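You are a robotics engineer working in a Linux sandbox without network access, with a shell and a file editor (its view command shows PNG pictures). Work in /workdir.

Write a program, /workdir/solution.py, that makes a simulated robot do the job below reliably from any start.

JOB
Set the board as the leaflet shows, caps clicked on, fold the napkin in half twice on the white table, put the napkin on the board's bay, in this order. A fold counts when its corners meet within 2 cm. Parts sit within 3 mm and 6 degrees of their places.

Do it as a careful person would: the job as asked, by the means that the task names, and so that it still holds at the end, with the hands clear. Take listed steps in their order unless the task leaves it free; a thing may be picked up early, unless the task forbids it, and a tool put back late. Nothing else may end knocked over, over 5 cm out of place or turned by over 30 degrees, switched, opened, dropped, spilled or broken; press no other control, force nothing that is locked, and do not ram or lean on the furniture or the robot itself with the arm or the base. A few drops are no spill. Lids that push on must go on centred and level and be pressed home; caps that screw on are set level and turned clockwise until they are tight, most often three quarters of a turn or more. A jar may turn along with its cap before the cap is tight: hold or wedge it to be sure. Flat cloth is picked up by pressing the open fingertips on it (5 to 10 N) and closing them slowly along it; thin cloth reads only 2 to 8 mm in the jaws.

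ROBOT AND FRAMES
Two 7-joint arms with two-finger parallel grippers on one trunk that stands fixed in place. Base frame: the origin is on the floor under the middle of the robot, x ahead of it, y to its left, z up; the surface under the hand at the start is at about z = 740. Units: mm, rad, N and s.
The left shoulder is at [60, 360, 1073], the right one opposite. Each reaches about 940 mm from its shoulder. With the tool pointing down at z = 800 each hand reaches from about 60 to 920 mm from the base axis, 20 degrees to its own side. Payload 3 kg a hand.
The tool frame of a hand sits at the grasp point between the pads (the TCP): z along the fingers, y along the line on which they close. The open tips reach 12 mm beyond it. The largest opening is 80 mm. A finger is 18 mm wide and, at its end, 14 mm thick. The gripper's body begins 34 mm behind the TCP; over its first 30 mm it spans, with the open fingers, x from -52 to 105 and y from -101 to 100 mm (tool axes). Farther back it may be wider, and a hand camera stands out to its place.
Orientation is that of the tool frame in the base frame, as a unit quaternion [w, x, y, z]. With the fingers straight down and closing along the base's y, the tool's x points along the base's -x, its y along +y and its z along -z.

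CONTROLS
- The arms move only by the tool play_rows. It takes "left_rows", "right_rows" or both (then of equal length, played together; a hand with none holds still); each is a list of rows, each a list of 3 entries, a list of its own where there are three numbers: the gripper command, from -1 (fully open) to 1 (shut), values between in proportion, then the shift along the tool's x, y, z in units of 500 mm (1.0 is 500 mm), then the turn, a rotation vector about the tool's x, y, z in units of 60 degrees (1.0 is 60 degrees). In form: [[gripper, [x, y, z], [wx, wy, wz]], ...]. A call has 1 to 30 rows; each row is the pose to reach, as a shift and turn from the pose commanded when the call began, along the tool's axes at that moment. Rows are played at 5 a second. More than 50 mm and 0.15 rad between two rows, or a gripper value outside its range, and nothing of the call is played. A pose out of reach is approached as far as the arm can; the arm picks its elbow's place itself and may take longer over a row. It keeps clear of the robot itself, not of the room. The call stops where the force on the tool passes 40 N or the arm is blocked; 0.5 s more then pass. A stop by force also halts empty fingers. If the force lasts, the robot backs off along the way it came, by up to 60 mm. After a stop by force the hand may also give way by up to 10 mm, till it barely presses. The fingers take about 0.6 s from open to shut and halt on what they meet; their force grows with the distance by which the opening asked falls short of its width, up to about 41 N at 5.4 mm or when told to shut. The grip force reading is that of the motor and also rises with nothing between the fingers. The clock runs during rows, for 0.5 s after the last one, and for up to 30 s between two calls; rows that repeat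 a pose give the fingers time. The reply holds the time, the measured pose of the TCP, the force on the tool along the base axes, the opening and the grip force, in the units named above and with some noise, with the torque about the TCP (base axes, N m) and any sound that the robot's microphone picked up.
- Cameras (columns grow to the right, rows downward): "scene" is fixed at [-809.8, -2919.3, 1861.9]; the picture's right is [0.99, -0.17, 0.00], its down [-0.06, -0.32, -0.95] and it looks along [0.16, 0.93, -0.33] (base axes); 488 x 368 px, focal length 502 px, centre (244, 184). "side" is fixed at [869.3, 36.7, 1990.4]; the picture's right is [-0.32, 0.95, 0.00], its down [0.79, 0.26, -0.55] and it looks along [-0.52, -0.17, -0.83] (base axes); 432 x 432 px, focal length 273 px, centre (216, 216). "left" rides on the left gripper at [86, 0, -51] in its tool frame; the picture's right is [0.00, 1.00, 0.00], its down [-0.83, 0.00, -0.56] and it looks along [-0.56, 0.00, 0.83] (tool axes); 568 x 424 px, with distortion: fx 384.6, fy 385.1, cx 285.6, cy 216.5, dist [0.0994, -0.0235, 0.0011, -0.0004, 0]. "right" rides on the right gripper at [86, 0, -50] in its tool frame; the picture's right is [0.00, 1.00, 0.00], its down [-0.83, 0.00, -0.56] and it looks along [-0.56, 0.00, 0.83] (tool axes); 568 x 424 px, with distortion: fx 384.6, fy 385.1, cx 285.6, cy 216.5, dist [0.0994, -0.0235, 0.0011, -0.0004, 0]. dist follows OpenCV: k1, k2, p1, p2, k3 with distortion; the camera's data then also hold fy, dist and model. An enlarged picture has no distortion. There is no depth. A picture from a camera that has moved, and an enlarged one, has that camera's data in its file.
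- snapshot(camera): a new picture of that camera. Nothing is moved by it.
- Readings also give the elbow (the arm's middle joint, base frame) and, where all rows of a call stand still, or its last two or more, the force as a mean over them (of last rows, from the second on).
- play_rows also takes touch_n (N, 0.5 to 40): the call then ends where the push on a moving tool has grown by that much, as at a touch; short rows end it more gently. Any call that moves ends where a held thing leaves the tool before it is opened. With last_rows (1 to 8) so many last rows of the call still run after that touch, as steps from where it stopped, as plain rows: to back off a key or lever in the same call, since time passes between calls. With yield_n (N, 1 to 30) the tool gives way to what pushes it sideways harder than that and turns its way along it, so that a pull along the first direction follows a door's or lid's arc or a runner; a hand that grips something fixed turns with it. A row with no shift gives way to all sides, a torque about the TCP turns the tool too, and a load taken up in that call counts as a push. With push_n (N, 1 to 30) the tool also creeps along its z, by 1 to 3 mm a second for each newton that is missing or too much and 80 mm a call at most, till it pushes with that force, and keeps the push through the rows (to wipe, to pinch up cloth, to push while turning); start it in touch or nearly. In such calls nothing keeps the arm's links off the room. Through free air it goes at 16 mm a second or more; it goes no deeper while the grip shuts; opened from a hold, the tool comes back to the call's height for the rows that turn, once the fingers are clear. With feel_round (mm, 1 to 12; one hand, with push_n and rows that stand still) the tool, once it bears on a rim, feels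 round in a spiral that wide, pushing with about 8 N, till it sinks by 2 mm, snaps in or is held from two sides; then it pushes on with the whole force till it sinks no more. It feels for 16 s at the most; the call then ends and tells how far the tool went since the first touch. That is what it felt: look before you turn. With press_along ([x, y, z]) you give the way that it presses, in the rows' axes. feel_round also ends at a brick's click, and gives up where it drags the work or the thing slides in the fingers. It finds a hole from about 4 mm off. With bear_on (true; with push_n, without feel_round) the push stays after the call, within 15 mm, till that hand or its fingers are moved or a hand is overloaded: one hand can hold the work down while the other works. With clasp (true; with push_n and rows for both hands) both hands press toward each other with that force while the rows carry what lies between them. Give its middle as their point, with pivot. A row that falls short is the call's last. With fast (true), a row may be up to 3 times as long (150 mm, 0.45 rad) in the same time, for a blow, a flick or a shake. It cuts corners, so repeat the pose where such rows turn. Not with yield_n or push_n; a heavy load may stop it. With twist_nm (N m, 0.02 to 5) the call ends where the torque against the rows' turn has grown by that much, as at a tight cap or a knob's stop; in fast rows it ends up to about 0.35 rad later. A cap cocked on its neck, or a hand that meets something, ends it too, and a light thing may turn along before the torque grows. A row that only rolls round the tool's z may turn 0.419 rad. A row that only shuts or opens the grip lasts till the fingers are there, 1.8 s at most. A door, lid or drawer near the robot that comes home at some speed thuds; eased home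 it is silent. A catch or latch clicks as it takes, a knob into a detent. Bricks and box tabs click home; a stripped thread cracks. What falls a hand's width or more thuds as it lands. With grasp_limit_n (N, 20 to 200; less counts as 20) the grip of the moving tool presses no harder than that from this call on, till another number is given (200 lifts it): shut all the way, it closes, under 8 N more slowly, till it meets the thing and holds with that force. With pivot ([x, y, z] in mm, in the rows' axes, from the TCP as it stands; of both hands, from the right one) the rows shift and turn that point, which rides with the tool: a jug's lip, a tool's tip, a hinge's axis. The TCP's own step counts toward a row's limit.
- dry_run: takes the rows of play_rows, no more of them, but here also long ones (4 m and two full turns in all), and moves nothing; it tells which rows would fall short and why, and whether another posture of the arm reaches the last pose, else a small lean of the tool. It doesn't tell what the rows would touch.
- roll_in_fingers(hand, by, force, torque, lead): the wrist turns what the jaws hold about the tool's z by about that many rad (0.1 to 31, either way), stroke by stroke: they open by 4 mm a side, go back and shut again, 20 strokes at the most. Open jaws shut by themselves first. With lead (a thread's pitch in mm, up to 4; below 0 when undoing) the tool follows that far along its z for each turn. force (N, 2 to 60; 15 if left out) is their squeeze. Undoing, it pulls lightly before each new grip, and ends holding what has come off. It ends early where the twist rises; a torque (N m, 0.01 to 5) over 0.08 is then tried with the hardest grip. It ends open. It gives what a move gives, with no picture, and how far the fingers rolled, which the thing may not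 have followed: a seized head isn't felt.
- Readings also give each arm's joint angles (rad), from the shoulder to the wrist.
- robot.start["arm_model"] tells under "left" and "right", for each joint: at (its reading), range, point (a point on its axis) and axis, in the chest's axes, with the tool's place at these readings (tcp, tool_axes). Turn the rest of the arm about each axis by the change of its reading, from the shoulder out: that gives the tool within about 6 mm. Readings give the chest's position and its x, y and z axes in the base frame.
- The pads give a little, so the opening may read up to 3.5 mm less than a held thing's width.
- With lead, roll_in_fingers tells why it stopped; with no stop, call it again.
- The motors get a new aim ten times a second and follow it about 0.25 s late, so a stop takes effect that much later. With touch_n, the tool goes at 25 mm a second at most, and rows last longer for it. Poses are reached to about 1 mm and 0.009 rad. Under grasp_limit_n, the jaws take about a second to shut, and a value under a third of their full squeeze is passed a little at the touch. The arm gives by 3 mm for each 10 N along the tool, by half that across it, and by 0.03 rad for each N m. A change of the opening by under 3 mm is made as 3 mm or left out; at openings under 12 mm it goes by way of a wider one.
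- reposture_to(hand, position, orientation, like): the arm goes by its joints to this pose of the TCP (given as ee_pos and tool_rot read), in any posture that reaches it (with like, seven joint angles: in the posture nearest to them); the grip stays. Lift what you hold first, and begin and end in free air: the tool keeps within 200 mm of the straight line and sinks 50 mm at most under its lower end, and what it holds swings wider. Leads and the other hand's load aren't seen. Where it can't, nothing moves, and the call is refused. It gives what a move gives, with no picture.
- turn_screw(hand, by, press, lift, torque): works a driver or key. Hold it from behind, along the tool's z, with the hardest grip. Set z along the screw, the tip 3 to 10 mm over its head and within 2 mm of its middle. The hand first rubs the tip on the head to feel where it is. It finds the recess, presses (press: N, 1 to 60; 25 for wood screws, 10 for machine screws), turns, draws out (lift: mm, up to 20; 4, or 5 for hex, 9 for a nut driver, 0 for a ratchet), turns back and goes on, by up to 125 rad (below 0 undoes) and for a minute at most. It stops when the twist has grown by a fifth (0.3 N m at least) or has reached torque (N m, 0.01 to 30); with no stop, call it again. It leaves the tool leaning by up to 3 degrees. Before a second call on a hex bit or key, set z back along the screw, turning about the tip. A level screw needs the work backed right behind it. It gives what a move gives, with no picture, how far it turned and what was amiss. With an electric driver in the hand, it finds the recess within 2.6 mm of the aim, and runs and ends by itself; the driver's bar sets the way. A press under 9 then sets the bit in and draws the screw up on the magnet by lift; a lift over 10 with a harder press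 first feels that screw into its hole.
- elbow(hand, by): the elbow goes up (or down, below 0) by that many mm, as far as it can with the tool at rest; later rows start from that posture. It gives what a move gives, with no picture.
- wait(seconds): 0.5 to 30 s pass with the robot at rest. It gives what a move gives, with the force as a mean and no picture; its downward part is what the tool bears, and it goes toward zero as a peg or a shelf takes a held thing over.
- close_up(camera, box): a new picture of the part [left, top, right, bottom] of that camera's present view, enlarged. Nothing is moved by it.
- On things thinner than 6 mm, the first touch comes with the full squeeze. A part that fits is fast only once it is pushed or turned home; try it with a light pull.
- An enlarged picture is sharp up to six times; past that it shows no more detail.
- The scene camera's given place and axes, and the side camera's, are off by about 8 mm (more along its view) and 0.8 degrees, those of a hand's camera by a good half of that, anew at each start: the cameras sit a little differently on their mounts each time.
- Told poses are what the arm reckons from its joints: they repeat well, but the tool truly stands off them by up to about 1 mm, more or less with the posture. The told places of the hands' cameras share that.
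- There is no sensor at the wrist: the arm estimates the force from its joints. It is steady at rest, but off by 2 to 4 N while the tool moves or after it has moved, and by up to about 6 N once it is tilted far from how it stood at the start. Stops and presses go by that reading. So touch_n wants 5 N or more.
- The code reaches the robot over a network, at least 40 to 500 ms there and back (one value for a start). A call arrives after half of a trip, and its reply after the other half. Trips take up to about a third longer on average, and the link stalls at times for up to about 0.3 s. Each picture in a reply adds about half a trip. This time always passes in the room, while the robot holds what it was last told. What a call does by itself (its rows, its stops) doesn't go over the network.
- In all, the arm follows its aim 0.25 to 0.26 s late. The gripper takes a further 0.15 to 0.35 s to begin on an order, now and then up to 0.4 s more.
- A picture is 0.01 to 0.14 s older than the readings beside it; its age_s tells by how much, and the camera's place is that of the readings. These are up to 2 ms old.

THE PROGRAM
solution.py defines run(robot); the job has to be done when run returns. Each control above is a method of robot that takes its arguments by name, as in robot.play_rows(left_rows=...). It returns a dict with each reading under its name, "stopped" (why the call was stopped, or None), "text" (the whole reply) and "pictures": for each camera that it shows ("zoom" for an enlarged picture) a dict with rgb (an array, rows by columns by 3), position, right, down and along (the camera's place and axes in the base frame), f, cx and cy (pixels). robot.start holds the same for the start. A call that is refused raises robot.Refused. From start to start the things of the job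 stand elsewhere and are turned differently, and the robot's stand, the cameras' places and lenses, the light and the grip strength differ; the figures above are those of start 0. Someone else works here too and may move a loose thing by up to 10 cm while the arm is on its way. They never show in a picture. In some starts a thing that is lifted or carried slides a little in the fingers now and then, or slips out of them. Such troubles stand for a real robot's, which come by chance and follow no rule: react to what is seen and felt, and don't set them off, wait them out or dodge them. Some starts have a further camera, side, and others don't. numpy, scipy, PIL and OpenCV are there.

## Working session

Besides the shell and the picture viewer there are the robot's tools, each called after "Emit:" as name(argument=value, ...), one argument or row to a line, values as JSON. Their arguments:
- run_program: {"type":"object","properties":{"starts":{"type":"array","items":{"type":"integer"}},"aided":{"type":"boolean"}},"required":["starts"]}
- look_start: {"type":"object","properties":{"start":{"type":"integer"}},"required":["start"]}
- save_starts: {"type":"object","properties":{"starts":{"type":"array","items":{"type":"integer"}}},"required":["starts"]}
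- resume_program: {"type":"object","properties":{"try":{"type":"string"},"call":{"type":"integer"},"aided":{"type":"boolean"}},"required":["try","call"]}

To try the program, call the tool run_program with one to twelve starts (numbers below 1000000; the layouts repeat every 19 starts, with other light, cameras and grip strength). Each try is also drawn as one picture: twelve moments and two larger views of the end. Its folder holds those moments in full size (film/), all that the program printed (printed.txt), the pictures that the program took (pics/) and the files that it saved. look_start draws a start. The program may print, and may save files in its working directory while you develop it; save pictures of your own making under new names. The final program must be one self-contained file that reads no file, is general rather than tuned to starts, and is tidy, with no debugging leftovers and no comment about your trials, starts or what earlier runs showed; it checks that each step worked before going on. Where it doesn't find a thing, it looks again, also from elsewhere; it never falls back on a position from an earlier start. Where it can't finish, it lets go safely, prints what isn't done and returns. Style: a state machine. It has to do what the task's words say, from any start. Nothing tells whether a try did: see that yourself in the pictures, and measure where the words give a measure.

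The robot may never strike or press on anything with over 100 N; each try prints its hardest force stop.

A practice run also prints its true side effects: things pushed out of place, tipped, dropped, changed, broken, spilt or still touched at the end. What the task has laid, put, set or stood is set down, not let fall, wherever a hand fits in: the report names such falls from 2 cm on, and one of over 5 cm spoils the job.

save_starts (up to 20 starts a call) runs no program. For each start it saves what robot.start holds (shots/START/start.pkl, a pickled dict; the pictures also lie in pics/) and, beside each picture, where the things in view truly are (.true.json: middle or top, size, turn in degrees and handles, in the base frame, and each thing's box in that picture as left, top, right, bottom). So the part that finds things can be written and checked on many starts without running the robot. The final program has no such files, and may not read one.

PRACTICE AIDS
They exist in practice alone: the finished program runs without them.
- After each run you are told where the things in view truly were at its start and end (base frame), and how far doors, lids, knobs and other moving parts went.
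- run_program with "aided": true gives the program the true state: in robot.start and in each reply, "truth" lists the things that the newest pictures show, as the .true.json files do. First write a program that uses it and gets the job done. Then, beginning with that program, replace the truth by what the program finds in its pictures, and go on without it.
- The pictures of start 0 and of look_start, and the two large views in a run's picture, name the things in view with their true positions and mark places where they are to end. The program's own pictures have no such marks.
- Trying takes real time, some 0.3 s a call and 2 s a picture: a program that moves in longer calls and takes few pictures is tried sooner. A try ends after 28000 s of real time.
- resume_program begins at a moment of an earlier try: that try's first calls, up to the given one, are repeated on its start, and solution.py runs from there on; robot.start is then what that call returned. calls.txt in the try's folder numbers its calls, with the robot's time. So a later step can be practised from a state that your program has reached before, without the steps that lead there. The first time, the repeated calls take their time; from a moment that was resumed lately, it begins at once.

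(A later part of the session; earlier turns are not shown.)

```bash
cd /workdir; ls; ls src; wc -l src/*.py; cat build.sh
```

```text
all_truth.txt
base0.py
base1.py
build.sh
cal0.py
cl.py
core.py
cs.py
debug.py
dev.py
ds.py
ed.py
exp.py
exp2.py
exp3.py
exp4.py
exp5.py
exp6.py
exp7.py
exp8.py
exp9.py
exp_cloth.py
h_cloth.py
h_track.py
h_var.py
lay.py
lg.sh
mont.py
mounts.pkl
par.py
pics
runs
shots
sn.py
solution.py
src
src_v2
st.sh
start0
t1.py
t10.py
t2.py
t3.py
t4.py
t5.py
t6.py
t7.py
t8.py
t9.py
t_cal.py
t_col.py
t_det.py
t_fit.py
t_ring.py
v
vl.py
zm.py
00_head.py
10_arms.py
20_view.py
30_board.py
40_parts.py
50_room.py
60_cloth.py
70_work.py
75_setting.py
80_folding.py
90_job.py
   53 src/00_head.py
  167 src/10_arms.py
   91 src/20_view.py
  149 src/30_board.py
  272 src/40_parts.py
  130 src/50_room.py
   63 src/60_cloth.py
  139 src/70_work.py
  421 src/75_setting.py
  178 src/80_folding.py
   53 src/90_job.py
 1716 total
#!/bin/bash
# build.sh final | build.sh [hook files]
cd /workdir; cat src/*.py > core.py
if [ "$1" = final ]; then cp core.py solution.py; else
python - "$@" <<'P'
import sys,re
s=open('core.py').read(); names=''.join('return self.%s\n'%n for n in set(re.findall(r'return self\.(\w+)\n',s)))
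open('solution.py','w').write(s+'\nSOURCE = %r\n'%names+open('debug.py').read()+''.join(open(f).read() for f in sys.argv[1:]))
P
fi; python -c "import solution"
```

```bash
cd /workdir; cat src/00_head.py src/10_arms.py src/20_view.py
```

```text
"""Set a martini board as its leaflet shows, fold a napkin twice and lay it in the board's bay.

Lengths are in mm and angles in degrees, in the robot's base frame unless said otherwise.
"""
from collections import Counter
from dataclasses import dataclass

import cv2
import numpy as np
from scipy.optimize import least_squares
from scipy.spatial.transform import Rotation

TABLE = 740.0
UP = np.array([0.0, 0.0, 1.0])


def vec(*values):
    return np.array(values, float)


def norm(v):
    return np.linalg.norm(v, axis=-1)


def unit(v):
    return v / np.maximum(norm(v), 1e-9)[..., None]


def turn(axis, degrees):
    return Rotation.from_euler(axis, degrees, degrees=True).as_matrix()


def heading(v):
    return float(np.degrees(np.arctan2(v[1], v[0])))


def level(degrees):
    """The level unit vector with that heading."""
    return turn("z", degrees)[:, 0]


def grid(*axes):
    return np.stack(np.meshgrid(*axes, indexing="ij"), -1).reshape(-1, len(axes))


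def span(reach, step):
    return np.arange(-reach, reach + step / 2, step)


class Failed(Exception):
    """A step did not work."""


# ---------------------------------------------------------------- the arms
#
# A pose is (x, y, z, yaw, tilt, roll) of the grasp point. With all angles zero the fingers point
# down and close along y, the camera towards the robot; a positive tilt lowers the camera.

HANDS = ("right", "left")
SHOULDERS = {"right": vec(60, -360, 1073), "left": vec(60, 360, 1073)}
YAW_RANGE = {"right": (-105, 190), "left": (-190, 105)}     # from the arm's own heading
PARKED = {"right": vec(420, -580, 1040, 0, 0, 0), "left": vec(420, 580, 1040, 0, 0, 0)}
DOWN = np.diag([-1.0, 1.0, -1.0])
CAMERA = vec(86, 0, -50)
CAMERA_SLANT = 34.0
OPEN = 80.0
STRETCH = (215.0, 712.0)


class Dropped(Failed):
    """What the hand held has left it."""


def pose_of(point, yaw=0.0, tilt=0.0, roll=0.0):
    return vec(*point, yaw, tilt, roll)


def axes_of(pose):
    return Rotation.from_euler("ZYX", [pose[3], -pose[4], pose[5]], degrees=True).as_matrix() @ DOWN


def shifted(pose, shift):
    return pose + vec(*shift, 0, 0, 0)


def at_height(pose, z):
    return vec(*pose[:2], z, *pose[3:])


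def other(hand):
    return HANDS[1 - HANDS.index(hand)]


def arm_heading(hand, point):
    return heading(point[:2] - SHOULDERS[hand][:2])


def stretch(hand, pose):
    """The distance from the shoulder to the wrist."""
    fingers = axes_of(pose)[:, 2]
    flange = pose[:3] - 207 * fingers - SHOULDERS[hand]
    along = flange @ fingers
    return float(np.hypot(along, norm(flange - along * fingers) - 88))


def strain(hand, pose, margin):
    """By how much the arm is stretched or folded too far, with a margin."""
    length = stretch(hand, pose)
    return max(0.0, length + margin - STRETCH[1], STRETCH[0] + margin - length)


def nearer_hand(point):
    return "left" if point[1] > 0 else "right"


def free_yaws(hand, point):
    return arm_heading(hand, point) + np.arange(*YAW_RANGE[hand], 5)


def in_steps(starts, paths, step, swing=7.5):
    """Cut paths of equally many poses into equally many rows; also tells each row's goal."""
    fine, goals, last = {hand: [] for hand in paths}, [], dict(starts)
    for i in range(len(next(iter(paths.values())))):
        changes = {hand: path[i] - last[hand] for hand, path in paths.items()}
        count = int(np.ceil(max(max(norm(c[:3]) / step, norm(c[3:]) / swing, 0.1) for c in changes.values())))
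        for hand, change in changes.items():
            fine[hand] += [last[hand] + change * (k + 1) / count for k in range(count)]
            last[hand] = paths[hand][i]
        goals += [i] * count
    return fine, goals


class Arms:
    """The robot's controls in terms of poses."""

    def __init__(self, robot):
        self.robot = robot
        self.reading = robot.start
        self.yaws = {hand: 0.0 for hand in HANDS}
        self.openings = {hand: OPEN for hand in HANDS}
        self.clicks = 0

    def pose(self, hand):
        w, x, y, z = self.reading[f"{hand}_tool_rot"]
        axes = Rotation.from_quat([x, y, z, w]).as_matrix()
        yaw, pitch, roll = Rotation.from_matrix(axes @ DOWN).as_euler("ZYX", degrees=True)
        self.yaws[hand] += (yaw - self.yaws[hand] + 180) % 360 - 180
        return pose_of(self.reading[f"{hand}_ee_pos"], self.yaws[hand], -pitch, roll)

    def width(self, hand):
        return self.reading[f"{hand}_grip_width"]

    def rows(self, hand, poses, openings=None):
        now = self.pose(hand)
        axes = axes_of(now)
        openings = [self.openings[hand]] * len(poses) if openings is None else openings
        return [[float(1 - 2 * opening / OPEN), (axes.T @ (pose[:3] - now[:3]) / 500).tolist(),
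                 (Rotation.from_matrix(axes.T @ axes_of(pose)).as_rotvec() / np.radians(60)).tolist()]
                for pose, opening in zip(poses, openings)]

    def play(self, rows, **options):
        """Play rows for some hands; returns why they stopped, or an empty text."""
        self.reading = self.robot.play_rows(**{f"{hand}_rows": r for hand, r in rows.items()}, **options)
        self.clicks += any(sound in str(self.reading.get("heard")) for sound in ("snap", "click"))
        return self.reading["stopped"] or ""

    def follow(self, paths, step=45.0, cloth=False, **options):
        """Move the hands through their lists of poses together; returns whether a touch ended it."""
        for _ in range(40):
            fine, goals = in_steps({hand: self.pose(hand) for hand in paths}, paths, step)
            count = min(len(goals), 24)
            stop = self.play({hand: self.rows(hand, poses[:count]) for hand, poses in fine.items()}, **options)
            if "left the tool" in stop:
                if not cloth:
                    raise Dropped("it slipped out of the fingers")
                hand = next(iter(paths))
                count = int(np.argmin(norm(np.array(fine[hand][:count])[:, :3] - self.pose(hand)[:3]))) + 1
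            elif "passed its limit" in stop or "blocked" in stop:
                raise Failed(f"the arm met something ({stop})")
            elif stop:
                return True
            elif "out of reach" in self.reading["text"]:
                for hand, poses in fine.items():
                    miss = self.pose(hand) - poses[count - 1]
                    if norm(miss[:3]) > 8 or norm(miss[3:]) > 5:
                        raise Failed(f"the {hand} hand cannot reach its goal")
            if count == len(goals):
                return False
            paths = {hand: path[goals[count]:] for hand, path in paths.items()}
        raise Failed("the move does not come to its end")

    def move(self, hand, *poses, **options):
        return self.follow({hand: poses}, **options)

    def grip(self, hands, *openings, **options):
        """Open or shut the fingers through the given openings, with the hands at rest."""
        hands = [hands] if isinstance(hands, str) else hands
        rows = [[float(1 - 2 * opening / OPEN), [0, 0, 0], [0, 0, 0]] for opening in openings]
        self.openings.update({hand: openings[-1] for hand in hands})
        return self.play({hand: rows for hand in hands}, **options)

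    def settle(self, hand):
        self.grip(hand, *[self.openings[hand]] * 2)

    def shift(self, hand, shift, **options):
        return self.move(hand, shifted(self.pose(hand), shift), **options)

    def can_follow(self, hand, poses):
        coarse = in_steps({hand: self.pose(hand)}, {hand: poses}, 400, 80)[0][hand]
        try:
            return "short" not in self.robot.dry_run(**{f"{hand}_rows": self.rows(hand, coarse)})["text"]
        except self.robot.Refused:
            return False

    def picture(self, hand, box=None):
        if box is None:
            return self.robot.snapshot(camera=hand)["pictures"][hand]
        return self.robot.close_up(camera=hand, box=box)["pictures"]["zoom"]


# ---------------------------------------------------------------- pictures

class View:
    """A hand camera's picture, with the camera's mounting error taken out.

    mount: shift along the camera's axes (mm), turn about them (mrad), focal error (per mille).
    """

    def __init__(self, picture, mount):
        self.picture = picture
        self.rgb = picture["rgb"].astype(np.float32)
        self.height, self.width = self.rgb.shape[:2]
        u, _, vt = np.linalg.svd(np.stack([picture[k] for k in ("right", "down", "along")], 1))
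        self.told_axes = u @ vt
        self.remount(mount)
        self.slopes = {}

    def remount(self, mount):
        p = self.picture
        self.eye = p["position"] + self.told_axes @ mount[:3]
        self.axes = self.told_axes @ Rotation.from_rotvec(mount[3:6] / 1000).as_matrix()
        self.focal = vec(p["f"], p.get("fy", p["f"])) * (1 + mount[6] / 1000)

    def project(self, points):
        local = (points - self.eye) @ self.axes
        depth = np.maximum(local[..., 2], 1.0)
        x, y = local[..., 0] / depth, local[..., 1] / depth
        if "dist" in self.picture:
            k1, k2, p1, p2, k3 = self.picture["dist"]
            rr = np.minimum(x * x + y * y, 2.0)
            k = 1 + rr * (k1 + rr * (k2 + rr * k3))
            x, y = (x * k + 2 * p1 * x * y + p2 * (rr + 2 * x * x),
                    y * k + p1 * (rr + 2 * y * y) + 2 * p2 * x * y)
        return np.stack([x, y], -1) * self.focal + vec(self.picture["cx"], self.picture["cy"])

    def shows(self, pixels):
        """Which pixels lie inside the picture and clear of the open fingers."""
        u, v = pixels[..., 0], pixels[..., 1]
        inside = (u > 3) & (u < self.width - 4) & (v > 3) & (v < self.height - 4)
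        x = (u - self.picture["cx"]) / self.focal[0]
        y = (v - self.picture["cy"]) / self.focal[1]
        return inside & ~((y > 0.27) & (abs(x) > 0.27))

    def scale(self, point):
        """Pixels per mm at a point."""
        return self.focal[0] / max((point - self.eye) @ self.axes[:, 2], 1.0)

    def box(self, points, margin):
        """The part of the picture that holds the points, with a margin in mm."""
        pixels = self.project(points)
        pad = margin * self.scale(points.mean(0))
        low, high = pixels.min(0) - pad, pixels.max(0) + pad
        size = vec(self.width, self.height)
        half = size * np.clip(((high - low) / size).max(), 1 / 6, 1) / 2
        middle = np.clip((low + high) / 2, half, size - half)
        return [int(round(v)) for v in (*(middle - half), *(middle + half))]

    def normals(self, points, tangents):
        """Where points of a curve fall in the picture, and the curve's normals there."""
        pixels = self.project(points)
        along = unit(self.project(points + 0.2 * tangents) - pixels)
        return pixels, np.stack([along[..., 1], -along[..., 0]], -1)

    def edge_strength(self, points, tangents, blur):
        """How clear an edge runs along each point of a curve (0 to 1), and which points are in view."""
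        blur = round(1.25 ** round(np.log(max(blur, 0.8)) / np.log(1.25)), 1)
        if blur not in self.slopes:
            soft = cv2.GaussianBlur(np.log(self.rgb + 30), (0, 0), blur)
            self.slopes[blur] = [cv2.Sobel(soft, cv2.CV_32F, *d, scale=blur / 8) for d in ((1, 0), (0, 1))]
        pixels, normals = self.normals(points, tangents)
        du, dv = (sample(s, pixels) for s in self.slopes[blur])
        across = norm(du * normals[..., :1] + dv * normals[..., 1:])
        along = norm(du * normals[..., 1:] - dv * normals[..., :1])
        clear = np.maximum(across - along, 0)
        seen = self.shows(pixels)
        return seen * clear / (clear + 0.1), seen

    def flat(self, image, xs, ys, z):
        """An image of this view laid on the level plane z (rows along x), and where it is valid."""
        pixels = self.project(grid(xs, ys, [z]).reshape(len(xs), len(ys), 3))
        return sample(image, pixels), self.shows(pixels)


def sample(image, pixels):
    """The image's values at pixels given in an array of any shape."""
    flat = pixels.reshape(-1, 2).astype(np.float32)
    rows = np.resize(flat, (-(-len(flat) // 1024), 1024, 2))
    values = cv2.remap(image, rows, None, cv2.INTER_LINEAR, borderMode=cv2.BORDER_REPLICATE)
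    return values.reshape(-1, *image.shape[2:])[:len(flat)].reshape(pixels.shape[:-1] + image.shape[2:])
```

```bash
cd /workdir; cat src/30_board.py src/40_parts.py
```

```text
# ---------------------------------------------------------------- the board

BOARD_HALF = vec(167.5, 105.0)
BOARD_TOP = TABLE + 21.5
BAY = (-160.0, 30.4, 97.4)
BAY_MIDDLE = vec(-65.0, 0.0)
BAY_FLOOR = TABLE + 13
RECESS_FLOOR = TABLE + 13
RECESSES = {"cup": (125.0, -62.0, 27.0), "glass": (125.0, 65.0, 28.0),
            "dish": (66.0, 5.0, 22.6), "atomiser": (58.0, -74.0, 11.3)}


def on_board(board, x, y, z=BOARD_TOP):
    """A point given in the axes of the board, whose pose is (x, y, heading)."""
    return vec(board[0], board[1], z) + turn("z", board[2]) @ vec(x, y, 0)


def in_board_axes(board, points):
    return (points[..., :2] - board[:2]) @ turn("z", board[2])[:2, :2]


def ground(board, points):
    """The height of the table or the board under the points."""
    x, y = np.moveaxis(in_board_axes(board, points), -1, 0)
    sunk = (x > BAY[0]) & (x < BAY[1]) & (abs(y) < BAY[2])
    on_it = (abs(x) < BOARD_HALF[0]) & (abs(y) < BOARD_HALF[1])
    return np.where(sunk, BAY_FLOOR, np.where(on_it, BOARD_TOP, TABLE))


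def board_edges(board, eye):
    """Points and tangents of the board's edges in its own axes, and which are on its outline."""
    a, b = BOARD_HALF
    eye = turn("z", -board[2]) @ (eye - vec(board[0], board[1], 0))
    outer = [(a, -b), (a, b), (-a, b), (-a, -b)]
    inner = [(BAY[1], -BAY[2]), (BAY[1], BAY[2]), (BAY[0], BAY[2]), (BAY[0], -BAY[2])]
    side_shows = [eye[0] > a, eye[1] > b, eye[0] < -a, eye[1] < -b]
    points, tangents = [], []
    steps = np.linspace(0.03, 0.97, 40)[:, None]
    for corners in (outer, inner):
        for i in range(4):
            z = TABLE + 0.5 if corners is outer and side_shows[i] else BOARD_TOP
            start, end = vec(*corners[i], z), vec(*corners[(i + 1) % 4], z)
            points.append(start + steps * (end - start))
            tangents.append(np.tile(unit(end - start), (len(steps), 1)))
    angles = np.linspace(0, 2 * np.pi, 40, endpoint=False)
    outward = np.stack([np.cos(angles), np.sin(angles), 0 * angles], 1)
    for x, y, radius in RECESSES.values():
        points.append(vec(x, y, BOARD_TOP) + radius * outward)
        tangents.append(np.cross(UP, outward))
    points = np.concatenate(points)
    return points, np.concatenate(tangents), np.arange(len(points)) < 4 * len(steps)


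def to_base(board, points):
    return points @ turn("z", board[2]).T + vec(board[0], board[1], 0)


def search_board(views):
    """The rough pose of a dark oblong of the board's size on a light ground, and how well it shows."""
    step = 4.0
    xs, ys = np.arange(50, 1150, step), np.arange(-800, 800, step)
    total, count = 0.0, 0.0
    for view in views:
        red, green, blue = np.moveaxis(cv2.GaussianBlur(view.rgb, (0, 0), 1.5), -1, 0)
        cloth = (red > 1.7 * green) & (green < 1.12 * blue)
        shade = np.log(np.where(cloth, np.percentile(green, 90), green) + 10)
        shade, valid = view.flat(np.float32(shade), xs, ys, BOARD_TOP - 4)
        total, count = total + shade * valid, count + valid
    known = np.float32(count > 0)
    shade = np.float32(total / np.maximum(count, 1))
    offsets = grid(span(220, step), span(220, step))
    side = len(span(220, step))
    best = (-1.0, None)
    for angle in span(30, 3):
        local = offsets @ turn("z", angle)[:2, :2]
        contrasts = []
        for axis, sign in ((0, 1), (0, -1), (1, 1), (1, -1)):
            out = sign * local[:, axis] - BOARD_HALF[axis]
            beside = abs(local[:, 1 - axis]) < BOARD_HALF[1 - axis]
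            means = []
            for band in ((out > 3) & (out < 16), (out < -3) & (out > -16)):
                kernel = np.float32(band & beside).reshape(side, side) / (band & beside).sum()
                seen = cv2.filter2D(known, -1, kernel)
                means.append(np.where(seen > 0.4, cv2.filter2D(shade, -1, kernel) / np.maximum(seen, 0.4), np.nan))
            contrasts.append(np.tanh(np.nan_to_num(means[0] - means[1])))
        score = np.mean(contrasts, 0)
        i, j = np.unravel_index(score.argmax(), score.shape)
        if score[i, j] > best[0]:
            best = (float(score[i, j]), vec(xs[i], ys[j], angle))
    return best[1], best[0]


def rising_edges(view, points, tangents, reach):
    """For each point of the board's edges: the strongest dark-to-light step outward, within reach."""
    pixels, normals = view.normals(points, tangents)
    outward = view.project(points + 0.2 * np.cross(tangents, UP)) - pixels
    normals = normals * np.sign((normals * outward).sum(1))[:, None]
    offsets = span(np.ceil(reach) + 1, 0.5)
    lines = pixels[:, None] + normals[:, None] * offsets[:, None]
    sideways = np.stack([-normals[:, 1], normals[:, 0]], 1)[:, None]
    grey = cv2.GaussianBlur(view.rgb.mean(2), (0, 0), 0.7)
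    values = np.mean([sample(grey, lines + k * sideways) for k in span(2, 1)], 0)
    rise = values[:, 2:] - values[:, :-2]
    rows, peak = np.arange(len(rise)), rise[:, 1:-1].argmax(1) + 1
    before, top, after = (rise[rows, peak + k] for k in (-1, 0, 1))
    shift = offsets[peak + 1] + 0.25 * (before - after) / np.minimum(before - 2 * top + after, -1e-6)
    good = view.shows(pixels) & (top >= before) & (top >= after) & (top > 0.08 * values.mean(1) + 1)
    return (pixels + normals * shift[:, None])[good], normals[good], good


def fit_board(views, board, mount=None, reaches=(14, 6, 3, 1.5, 1)):
    """Fit the board's pose to its edges, and with a first guess of it the camera's mount too.

    Returns the pose, the mount and the share of the edge points in view that fit.
    """
    guess = np.r_[board, [] if mount is None else mount]
    start = guess.copy()
    slack = vec(100, 100, 30, 10, 10, 18, 25, 25, 25, 20)[:len(guess)]
    share = 0.0
    for reach in reaches:
        matches, in_view = [], 0
        for view in views:
            points, tangents, outline = board_edges(guess, view.eye)
            if reach > 4:
                points, tangents = points[outline], tangents[outline]
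            placed = to_base(guess, points)
            pixels_per_mm = view.focal[0] / (view.eye[2] - BOARD_TOP)
            found, normals, good = rising_edges(
                view, placed, tangents @ turn("z", guess[2]).T, max(2, reach * pixels_per_mm))
            matches.append((view, points[good], found, normals, pixels_per_mm))
            in_view += view.shows(view.project(placed)).sum()

        def misses(values):
            out = []
            for view, points, found, normals, pixels_per_mm in matches:
                if mount is not None:
                    view.remount(values[3:])
                out.append(((view.project(to_base(values, points)) - found) * normals).sum(1) / pixels_per_mm)
            return np.concatenate(out)

        def costs(values, scale=max(0.2, reach / 8)):
            scaled = misses(values) / scale
            return np.r_[np.sign(scaled) * np.sqrt(np.log1p(scaled ** 2)), 3 * (values - start) / slack]

        guess = least_squares(costs, guess).x
        share = (abs(misses(guess)) < 0.7).sum() / max(in_view, 30)
    return guess[:3], guess[3:], share


# ---------------------------------------------------------------- the parts

# Colours after white balance: ranges of hue, saturation and value.
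COLOURS = {
    "copper": [((3, 22), (0.54, 1), (0.04, 2))],
    "olive": [((62, 78), (0.42, 1), (0.08, 0.9))],
    "liquid": [((47, 66), (0.12, 0.36), (0.5, 1.3))],
    "green": [((80, 165), (0.2, 1), (0.08, 0.9))],
    "gold": [((34, 50), (0.5, 1), (0.12, 2)), ((36, 85), (0.15, 1), (1.1, 2.5))],
    "wood": [((17, 32), (0.3, 0.68), (0.15, 1.05))],
    "black": [((-60, 300), (0, 0.22), (0, 0.55))],
    "red": [((-25, 2), (0.25, 1), (0.06, 1.2))],
}


@dataclass
class Part:
    """A solid of revolution, measured from the middle of its foot."""
    name: str
    profile: list       # (radius, height) up its outside
    rings: list         # (radius, height) of the circles that show as edges
    patches: list       # (colour, height, radius) of discs that show that colour from above
    grip_height: float
    host: str = ""      # the part that takes it, if not a recess of the board
    seat_z: float = RECESS_FLOOR        # height of its foot when it is home
    depth: float = 8.5                  # how far it sinks into its seat
    click_force: float = 0.0
    clear: bool = False
    slants: tuple = (0.0,)              # by how much its axis rises when it lies

    @property
    def height(self):
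        return self.profile[-1][1]

    @property
    def radius(self):
        return max(r for r, _ in self.profile)

    def radius_at(self, height):
        radii, heights = np.transpose(self.profile)
        return np.interp(height, heights, radii, left=0, right=0)

    def resting(self, axis):
        """The place with that axis in which it touches the level 0, with its middle over the origin."""
        radii, heights = np.transpose(self.profile)
        rise = (radii * norm(axis[:2]) - (heights - self.height / 2) * axis[2]).max()
        return Place(rise * UP - self.height / 2 * axis, axis)

    def resting_places(self, headings):
        lying = [turn("z", a) @ turn("y", -slant)[:, 0] for a in headings for slant in self.slants]
        return [self.resting(axis) for axis in [UP, -UP] + lying]


@dataclass
class Place:
    """Where a part's foot is, and which way its top points."""
    foot: np.ndarray
    axis: np.ndarray

    def point(self, height):
        return self.foot + height * self.axis

    @property
    def upright(self):
        return self.axis[2] > 0.99


# In the leaflet's order.
PARTS = {part.name: part for part in [
    Part("cup", [(26, 0), (28, 42)], [(25.3, 0.5), (27.9, 42), (26.4, 42)], [("copper", 42, 24)], 30,
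         slants=(2.7,)),
    Part("carafe", [(20.3, 0), (20.3, 47), (8.5, 67), (8.5, 88)], [(20.4, 2), (18.5, 45.5), (8.4, 88), (6.5, 88)],
         [("liquid", 44.5, 16)], 78, host="cup", seat_z=RECESS_FLOOR + 4, depth=38, clear=True),
    Part("stopper", [(5, 0), (6, 2), (6, 12), (11, 12.1), (11, 22), (9, 24)],
         [(5.3, 0.4), (11, 12.1), (11, 22), (9, 24)], [("wood", 23, 9)], 20,
         host="carafe", seat_z=RECESS_FLOOR + 81, depth=12, click_force=26, slants=(0.0, 26.3)),
    Part("glass", [(27, 0), (27, 2), (3.5, 8), (3.5, 55), (19, 65), (29, 87), (29, 112)],
         [(28.7, 112.2), (27.5, 112.2), (26.8, 1)], [], 98, clear=True),
    Part("dish", [(21.6, 0), (21.6, 6), (24, 27)], [(23.9, 27), (20.6, 0.6)], [("olive", 20, 13)], 25),
    Part("atomiser", [(10.3, 0), (10.3, 58), (7.5, 58.1), (7.5, 67), (5, 67.1), (5, 77)],
         [(10.3, 0.3), (10.3, 15), (10.3, 47), (10.3, 58), (7.5, 58.1), (7.5, 66.5), (5, 76.5)],
         [("gold", 70, 4), ("green", 54, 10)], 49),
    Part("cap", [(10.4, 0), (10.4, 23), (9.4, 24)], [(8.2, 0), (10.4, 0.3), (10.4, 23), (9.4, 24)],
         [("gold", 22, 9)], 19, host="atomiser", seat_z=RECESS_FLOOR + 58, depth=19, click_force=15),
]}


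def colour_mask(view, white, colour):
    hsv = cv2.cvtColor(np.float32(cv2.GaussianBlur(view.rgb, (0, 0), 0.8) / white), cv2.COLOR_RGB2HSV)
    hsv[..., 0] = (hsv[..., 0] + 60) % 360 - 60
    masks = [cv2.inRange(hsv, *map(tuple, np.float64(ranges).T)) for ranges in COLOURS[colour]]
    return np.float32(np.any(masks, 0))


def table_colour(views, board):
    """The colour in which a camera shows the white table round the board."""
    colours = []
    for view in views:
        points, tangents, outline = board_edges(board, view.eye)
        pixels = view.project(to_base(board, (points + 14 * np.cross(tangents, UP))[outline]))
        colours.append(sample(view.rgb, pixels)[view.shows(pixels)])
    colours = np.concatenate(colours)
    return np.median(colours[colours[:, 1] >= np.median(colours[:, 1])], 0)


def contour(part, foot, axis, eye):
    """Points and tangents of the part's edges and outline as seen from eye, relative to its foot."""
    rise = (eye - foot) @ axis
    flat = eye - foot - rise * axis
    front = unit(flat + vec(1e-6, 2e-6, 0))
    side = np.cross(axis, front)
    points, tangents = [], []
    for radius, height in part.rings:
        angles = np.linspace(0, 2 * np.pi, int(20 + 1.5 * radius), endpoint=False)[:, None]
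        outward = np.cos(angles) * front + np.sin(angles) * side
        points.append(radius * outward + height * axis)
        tangents.append(np.cross(axis, outward))
    for (r0, h0), (r1, h1) in zip(part.profile, part.profile[1:]):
        cosine = (r0 + (r1 - r0) / (h1 - h0) * (rise - h0)) / max(norm(flat), 1e-6)
        count = int((h1 - h0) * norm(flat) / norm(eye - foot) / (3 if part.clear else 2))
        if abs(cosine) < 0.9 and count:
            for sign in (-1, 1):
                outward = cosine * front + sign * np.sqrt(1 - cosine ** 2) * side
                start, end = r0 * outward + h0 * axis, r1 * outward + h1 * axis
                points.append(start + (np.arange(count)[:, None] + 0.5) / count * (end - start))
                tangents.append(np.tile(unit(end - start), (count, 1)))
    points, tangents = np.concatenate(points), np.concatenate(tangents)
    if part.clear:
        return points, tangents
    rays = points[:, None] + unit(eye - foot - points)[:, None] * np.geomspace(1, 80, 24)[:, None]
    heights = rays @ axis
    hidden = (norm(rays - heights[..., None] * axis) < part.radius_at(heights) - 0.3).any(1)
    return points[~hidden], tangents[~hidden]


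def match(view, part, foot, axis, shifts, blur, most=400):
    """How well the part's contour matches the picture for each shift of it; blur is in mm."""
    points, tangents = (a[::1 + len(a) // most] for a in contour(part, foot, axis, view.eye))
    pixels_per_mm = view.scale(foot + axis * part.height / 2)
    strength, seen = view.edge_strength(foot + shifts[:, None] + points, tangents, blur * pixels_per_mm)
    return strength.sum(1) / np.maximum(seen.sum(1), 0.6 * len(points))


def fit_place(view, part, foot, axis=UP, reach=6.0, finest=0.1):
    """Slide the part's contour over the table to where it matches best. Returns the foot and the match."""
    while True:
        step = reach / 6
        shifts = grid(span(reach, step), span(reach, step), [0])
        scores = match(view, part, foot, axis, shifts, max(0.6 * step, 0.2))
        foot = foot + shifts[scores.argmax()]
        if step <= finest:
            return foot, float(scores.max())
        reach = 1.8 * step


def fit_pose(views, part, foot, axis, shifts, turns, pivot, doubt=0.02):
    """Move the part's contour to where it matches the pictures best.

    It may be shifted by about each of the vectors in shifts, and turned round pivot by about each of the
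    rotation vectors in turns (degrees); doubt is the loss in match that going so far costs.
    Returns the foot, the axis and the match.
    """
    moves = np.array([[*shift, 0, 0, 0] for shift in shifts] + [[0, 0, 0, *np.radians(t)] for t in turns])
    noise = np.random.default_rng(0).standard_normal((14, 300, len(moves)))
    noise[:, 0] = 0
    mean, spread = np.zeros(len(moves)), np.eye(len(moves))

    def moved(amounts, points):
        change = np.atleast_2d(amounts @ moves)
        turned = Rotation.from_rotvec(change[:, 3:]).as_matrix()
        return pivot + change[:, None, :3] + (points - pivot) @ turned.transpose(0, 2, 1), turned

    for draws in noise:
        trials = mean + draws @ spread.T
        (there,), (turned,) = moved(mean, foot[None])
        scores = 0.0
        for view in views:
            points, tangents = contour(part, there[0], turned @ axis, view.eye)
            placed, turnings = moved(trials, foot + points @ turned)
            pixels = view.project(placed)
            blur = min(6.0, 0.3 * np.median(norm(pixels - pixels[0])))
            strength, seen = view.edge_strength(placed, tangents @ turned @ turnings.transpose(0, 2, 1), blur)
            scores = scores + strength.sum(1) / max(seen[0].sum(), 0.3 * len(points)) / len(views)
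        best = trials[np.argsort(doubt * (trials ** 2).sum(1) - scores)[:30]]
        spread = np.linalg.cholesky(0.7 * np.cov(best.T) + 0.3 * spread @ spread.T)
        mean = best.mean(0)
    (there,), (turned,) = moved(mean, foot[None])
    return there[0], turned @ axis, float(scores[0])


def disc(radius, step):
    offsets = grid(span(np.ceil(radius / step) * step, step), span(np.ceil(radius / step) * step, step))
    inside = np.float32(norm(offsets) <= radius)
    side = int(np.sqrt(len(inside)))
    return inside.reshape(side, side) / inside.sum()


def likeness(view, white, part, xs, ys, z):
    """For each place on a grid: how much a part standing there at height z agrees with the picture's colours."""
    step = xs[1] - xs[0]
    if not part.patches:
        radius, height = np.mean(part.rings[:2], 0)
        shade = np.log(view.rgb[..., 1] + 10)
        width = 2 * int(max(2, 1.5 * view.focal[0] / (view.eye[2] - z - height))) + 1
        lines = cv2.morphologyEx(shade, cv2.MORPH_BLACKHAT, np.ones((width, width)))
        lines, valid = view.flat(cv2.dilate(np.tanh(5 * lines), np.ones((3, 3))), xs, ys, z + height)
        angles = np.linspace(0, 2 * np.pi, 200)
        half = int(radius / step) + 2
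        ring = np.zeros((2 * half + 1, 2 * half + 1), np.float32)
        ring[tuple(np.int32(np.round(half + radius / step * vec(np.cos(angles), np.sin(angles)))))] = 1
        lines = lines * valid
        return cv2.filter2D(lines, -1, ring / ring.sum()) - cv2.filter2D(lines, -1, disc(radius + 10, step))
    score = 1.0
    for colour, height, radius in part.patches:
        mask, valid = view.flat(colour_mask(view, white, colour), xs, ys, z + height)
        mask = mask * valid
        share = cv2.filter2D(mask, -1, disc(radius, step))
        around = cv2.filter2D(mask, -1, disc(2 * part.radius + 20, step))
        score = score * np.maximum(share - around, 0)
    return score ** (1 / len(part.patches))


def sightings(view, white, part, xs, ys, z=TABLE):
    """Likely places of a standing part in one picture, as (score, foot)."""
    scores = cv2.GaussianBlur(np.float32(likeness(view, white, part, xs, ys, z)), (0, 0), 0.7)
    peaks = np.argwhere((scores == cv2.dilate(scores, np.ones((13, 13)))) & (scores > 0.12))
    found = []
    for i, j in sorted(peaks, key=lambda p: -scores[tuple(p)])[:5]:
        foot, fit = fit_place(view, part, vec(xs[i], ys[j], z), reach=9.0, finest=0.5)
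        found.append((float(scores[i, j]) * fit, foot))
    return found


def tint(views, white, part, middles):
    """How much of the part's own colours the pictures show at these points (0 to 1)."""
    if not part.patches:
        return np.ones(len(middles))
    shares = []
    for view in views:
        mask = np.max([colour_mask(view, white, colour) for colour, _, _ in part.patches], 0)
        size = 1 + int(0.7 * max(part.radius, part.height / 2) * view.scale(middles.mean(0)))
        shares.append(sample(cv2.blur(mask, (2 * size, 2 * size)), view.project(middles)))
    return np.minimum(5 * np.min(shares, 0), 1)


def scan(views, white, part, board, near, reach):
    """Likely places of a part that may stand or lie anywhere near a point, as (match, place), best first."""
    step = max(2.5, part.radius / 5)
    spots = vec(*near[:2], 0) + grid(span(reach, step), span(reach, step), [0])
    spots[:, 2] = ground(board, spots)
    tints = tint(views, white, part, spots + min(part.radius, part.height / 2) * UP)
    spots, tints = spots[tints > 0.3], tints[tints > 0.3]
    rough = []
    for tile in np.unique(spots[:, :2] // 70, axis=0):
        inside = (spots[:, :2] // 70 == tile).all(1)
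        middle = spots[inside].mean(0)
        for rest in part.resting_places(range(0, 360, 15)):
            scores = tints[inside] * np.mean([match(view, part, middle + rest.foot, rest.axis, spots[inside] - middle,
                                                    0.55 * step, 48) for view in views], 0)
            rough.append((scores.max(), Place(spots[inside][scores.argmax()] + rest.foot, rest.axis)))
    rough.sort(key=lambda guess: -guess[0])
    tried, found = [], []
    for _, place in rough:
        middle = place.point(part.height / 2)
        if len(tried) < 14 and not any(norm(middle - m) < part.radius and place.axis @ a > 0.8 for m, a in tried):
            tried.append((middle, place.axis))
            turns = np.linalg.svd(place.axis[None])[2][1:] * 8
            foot, axis, score = fit_pose(views, part, place.foot, place.axis, np.eye(3) * 3, turns, middle, 0.004)
            found.append((score, Place(foot, axis)))
    return sorted(found, key=lambda guess: -guess[0])
```

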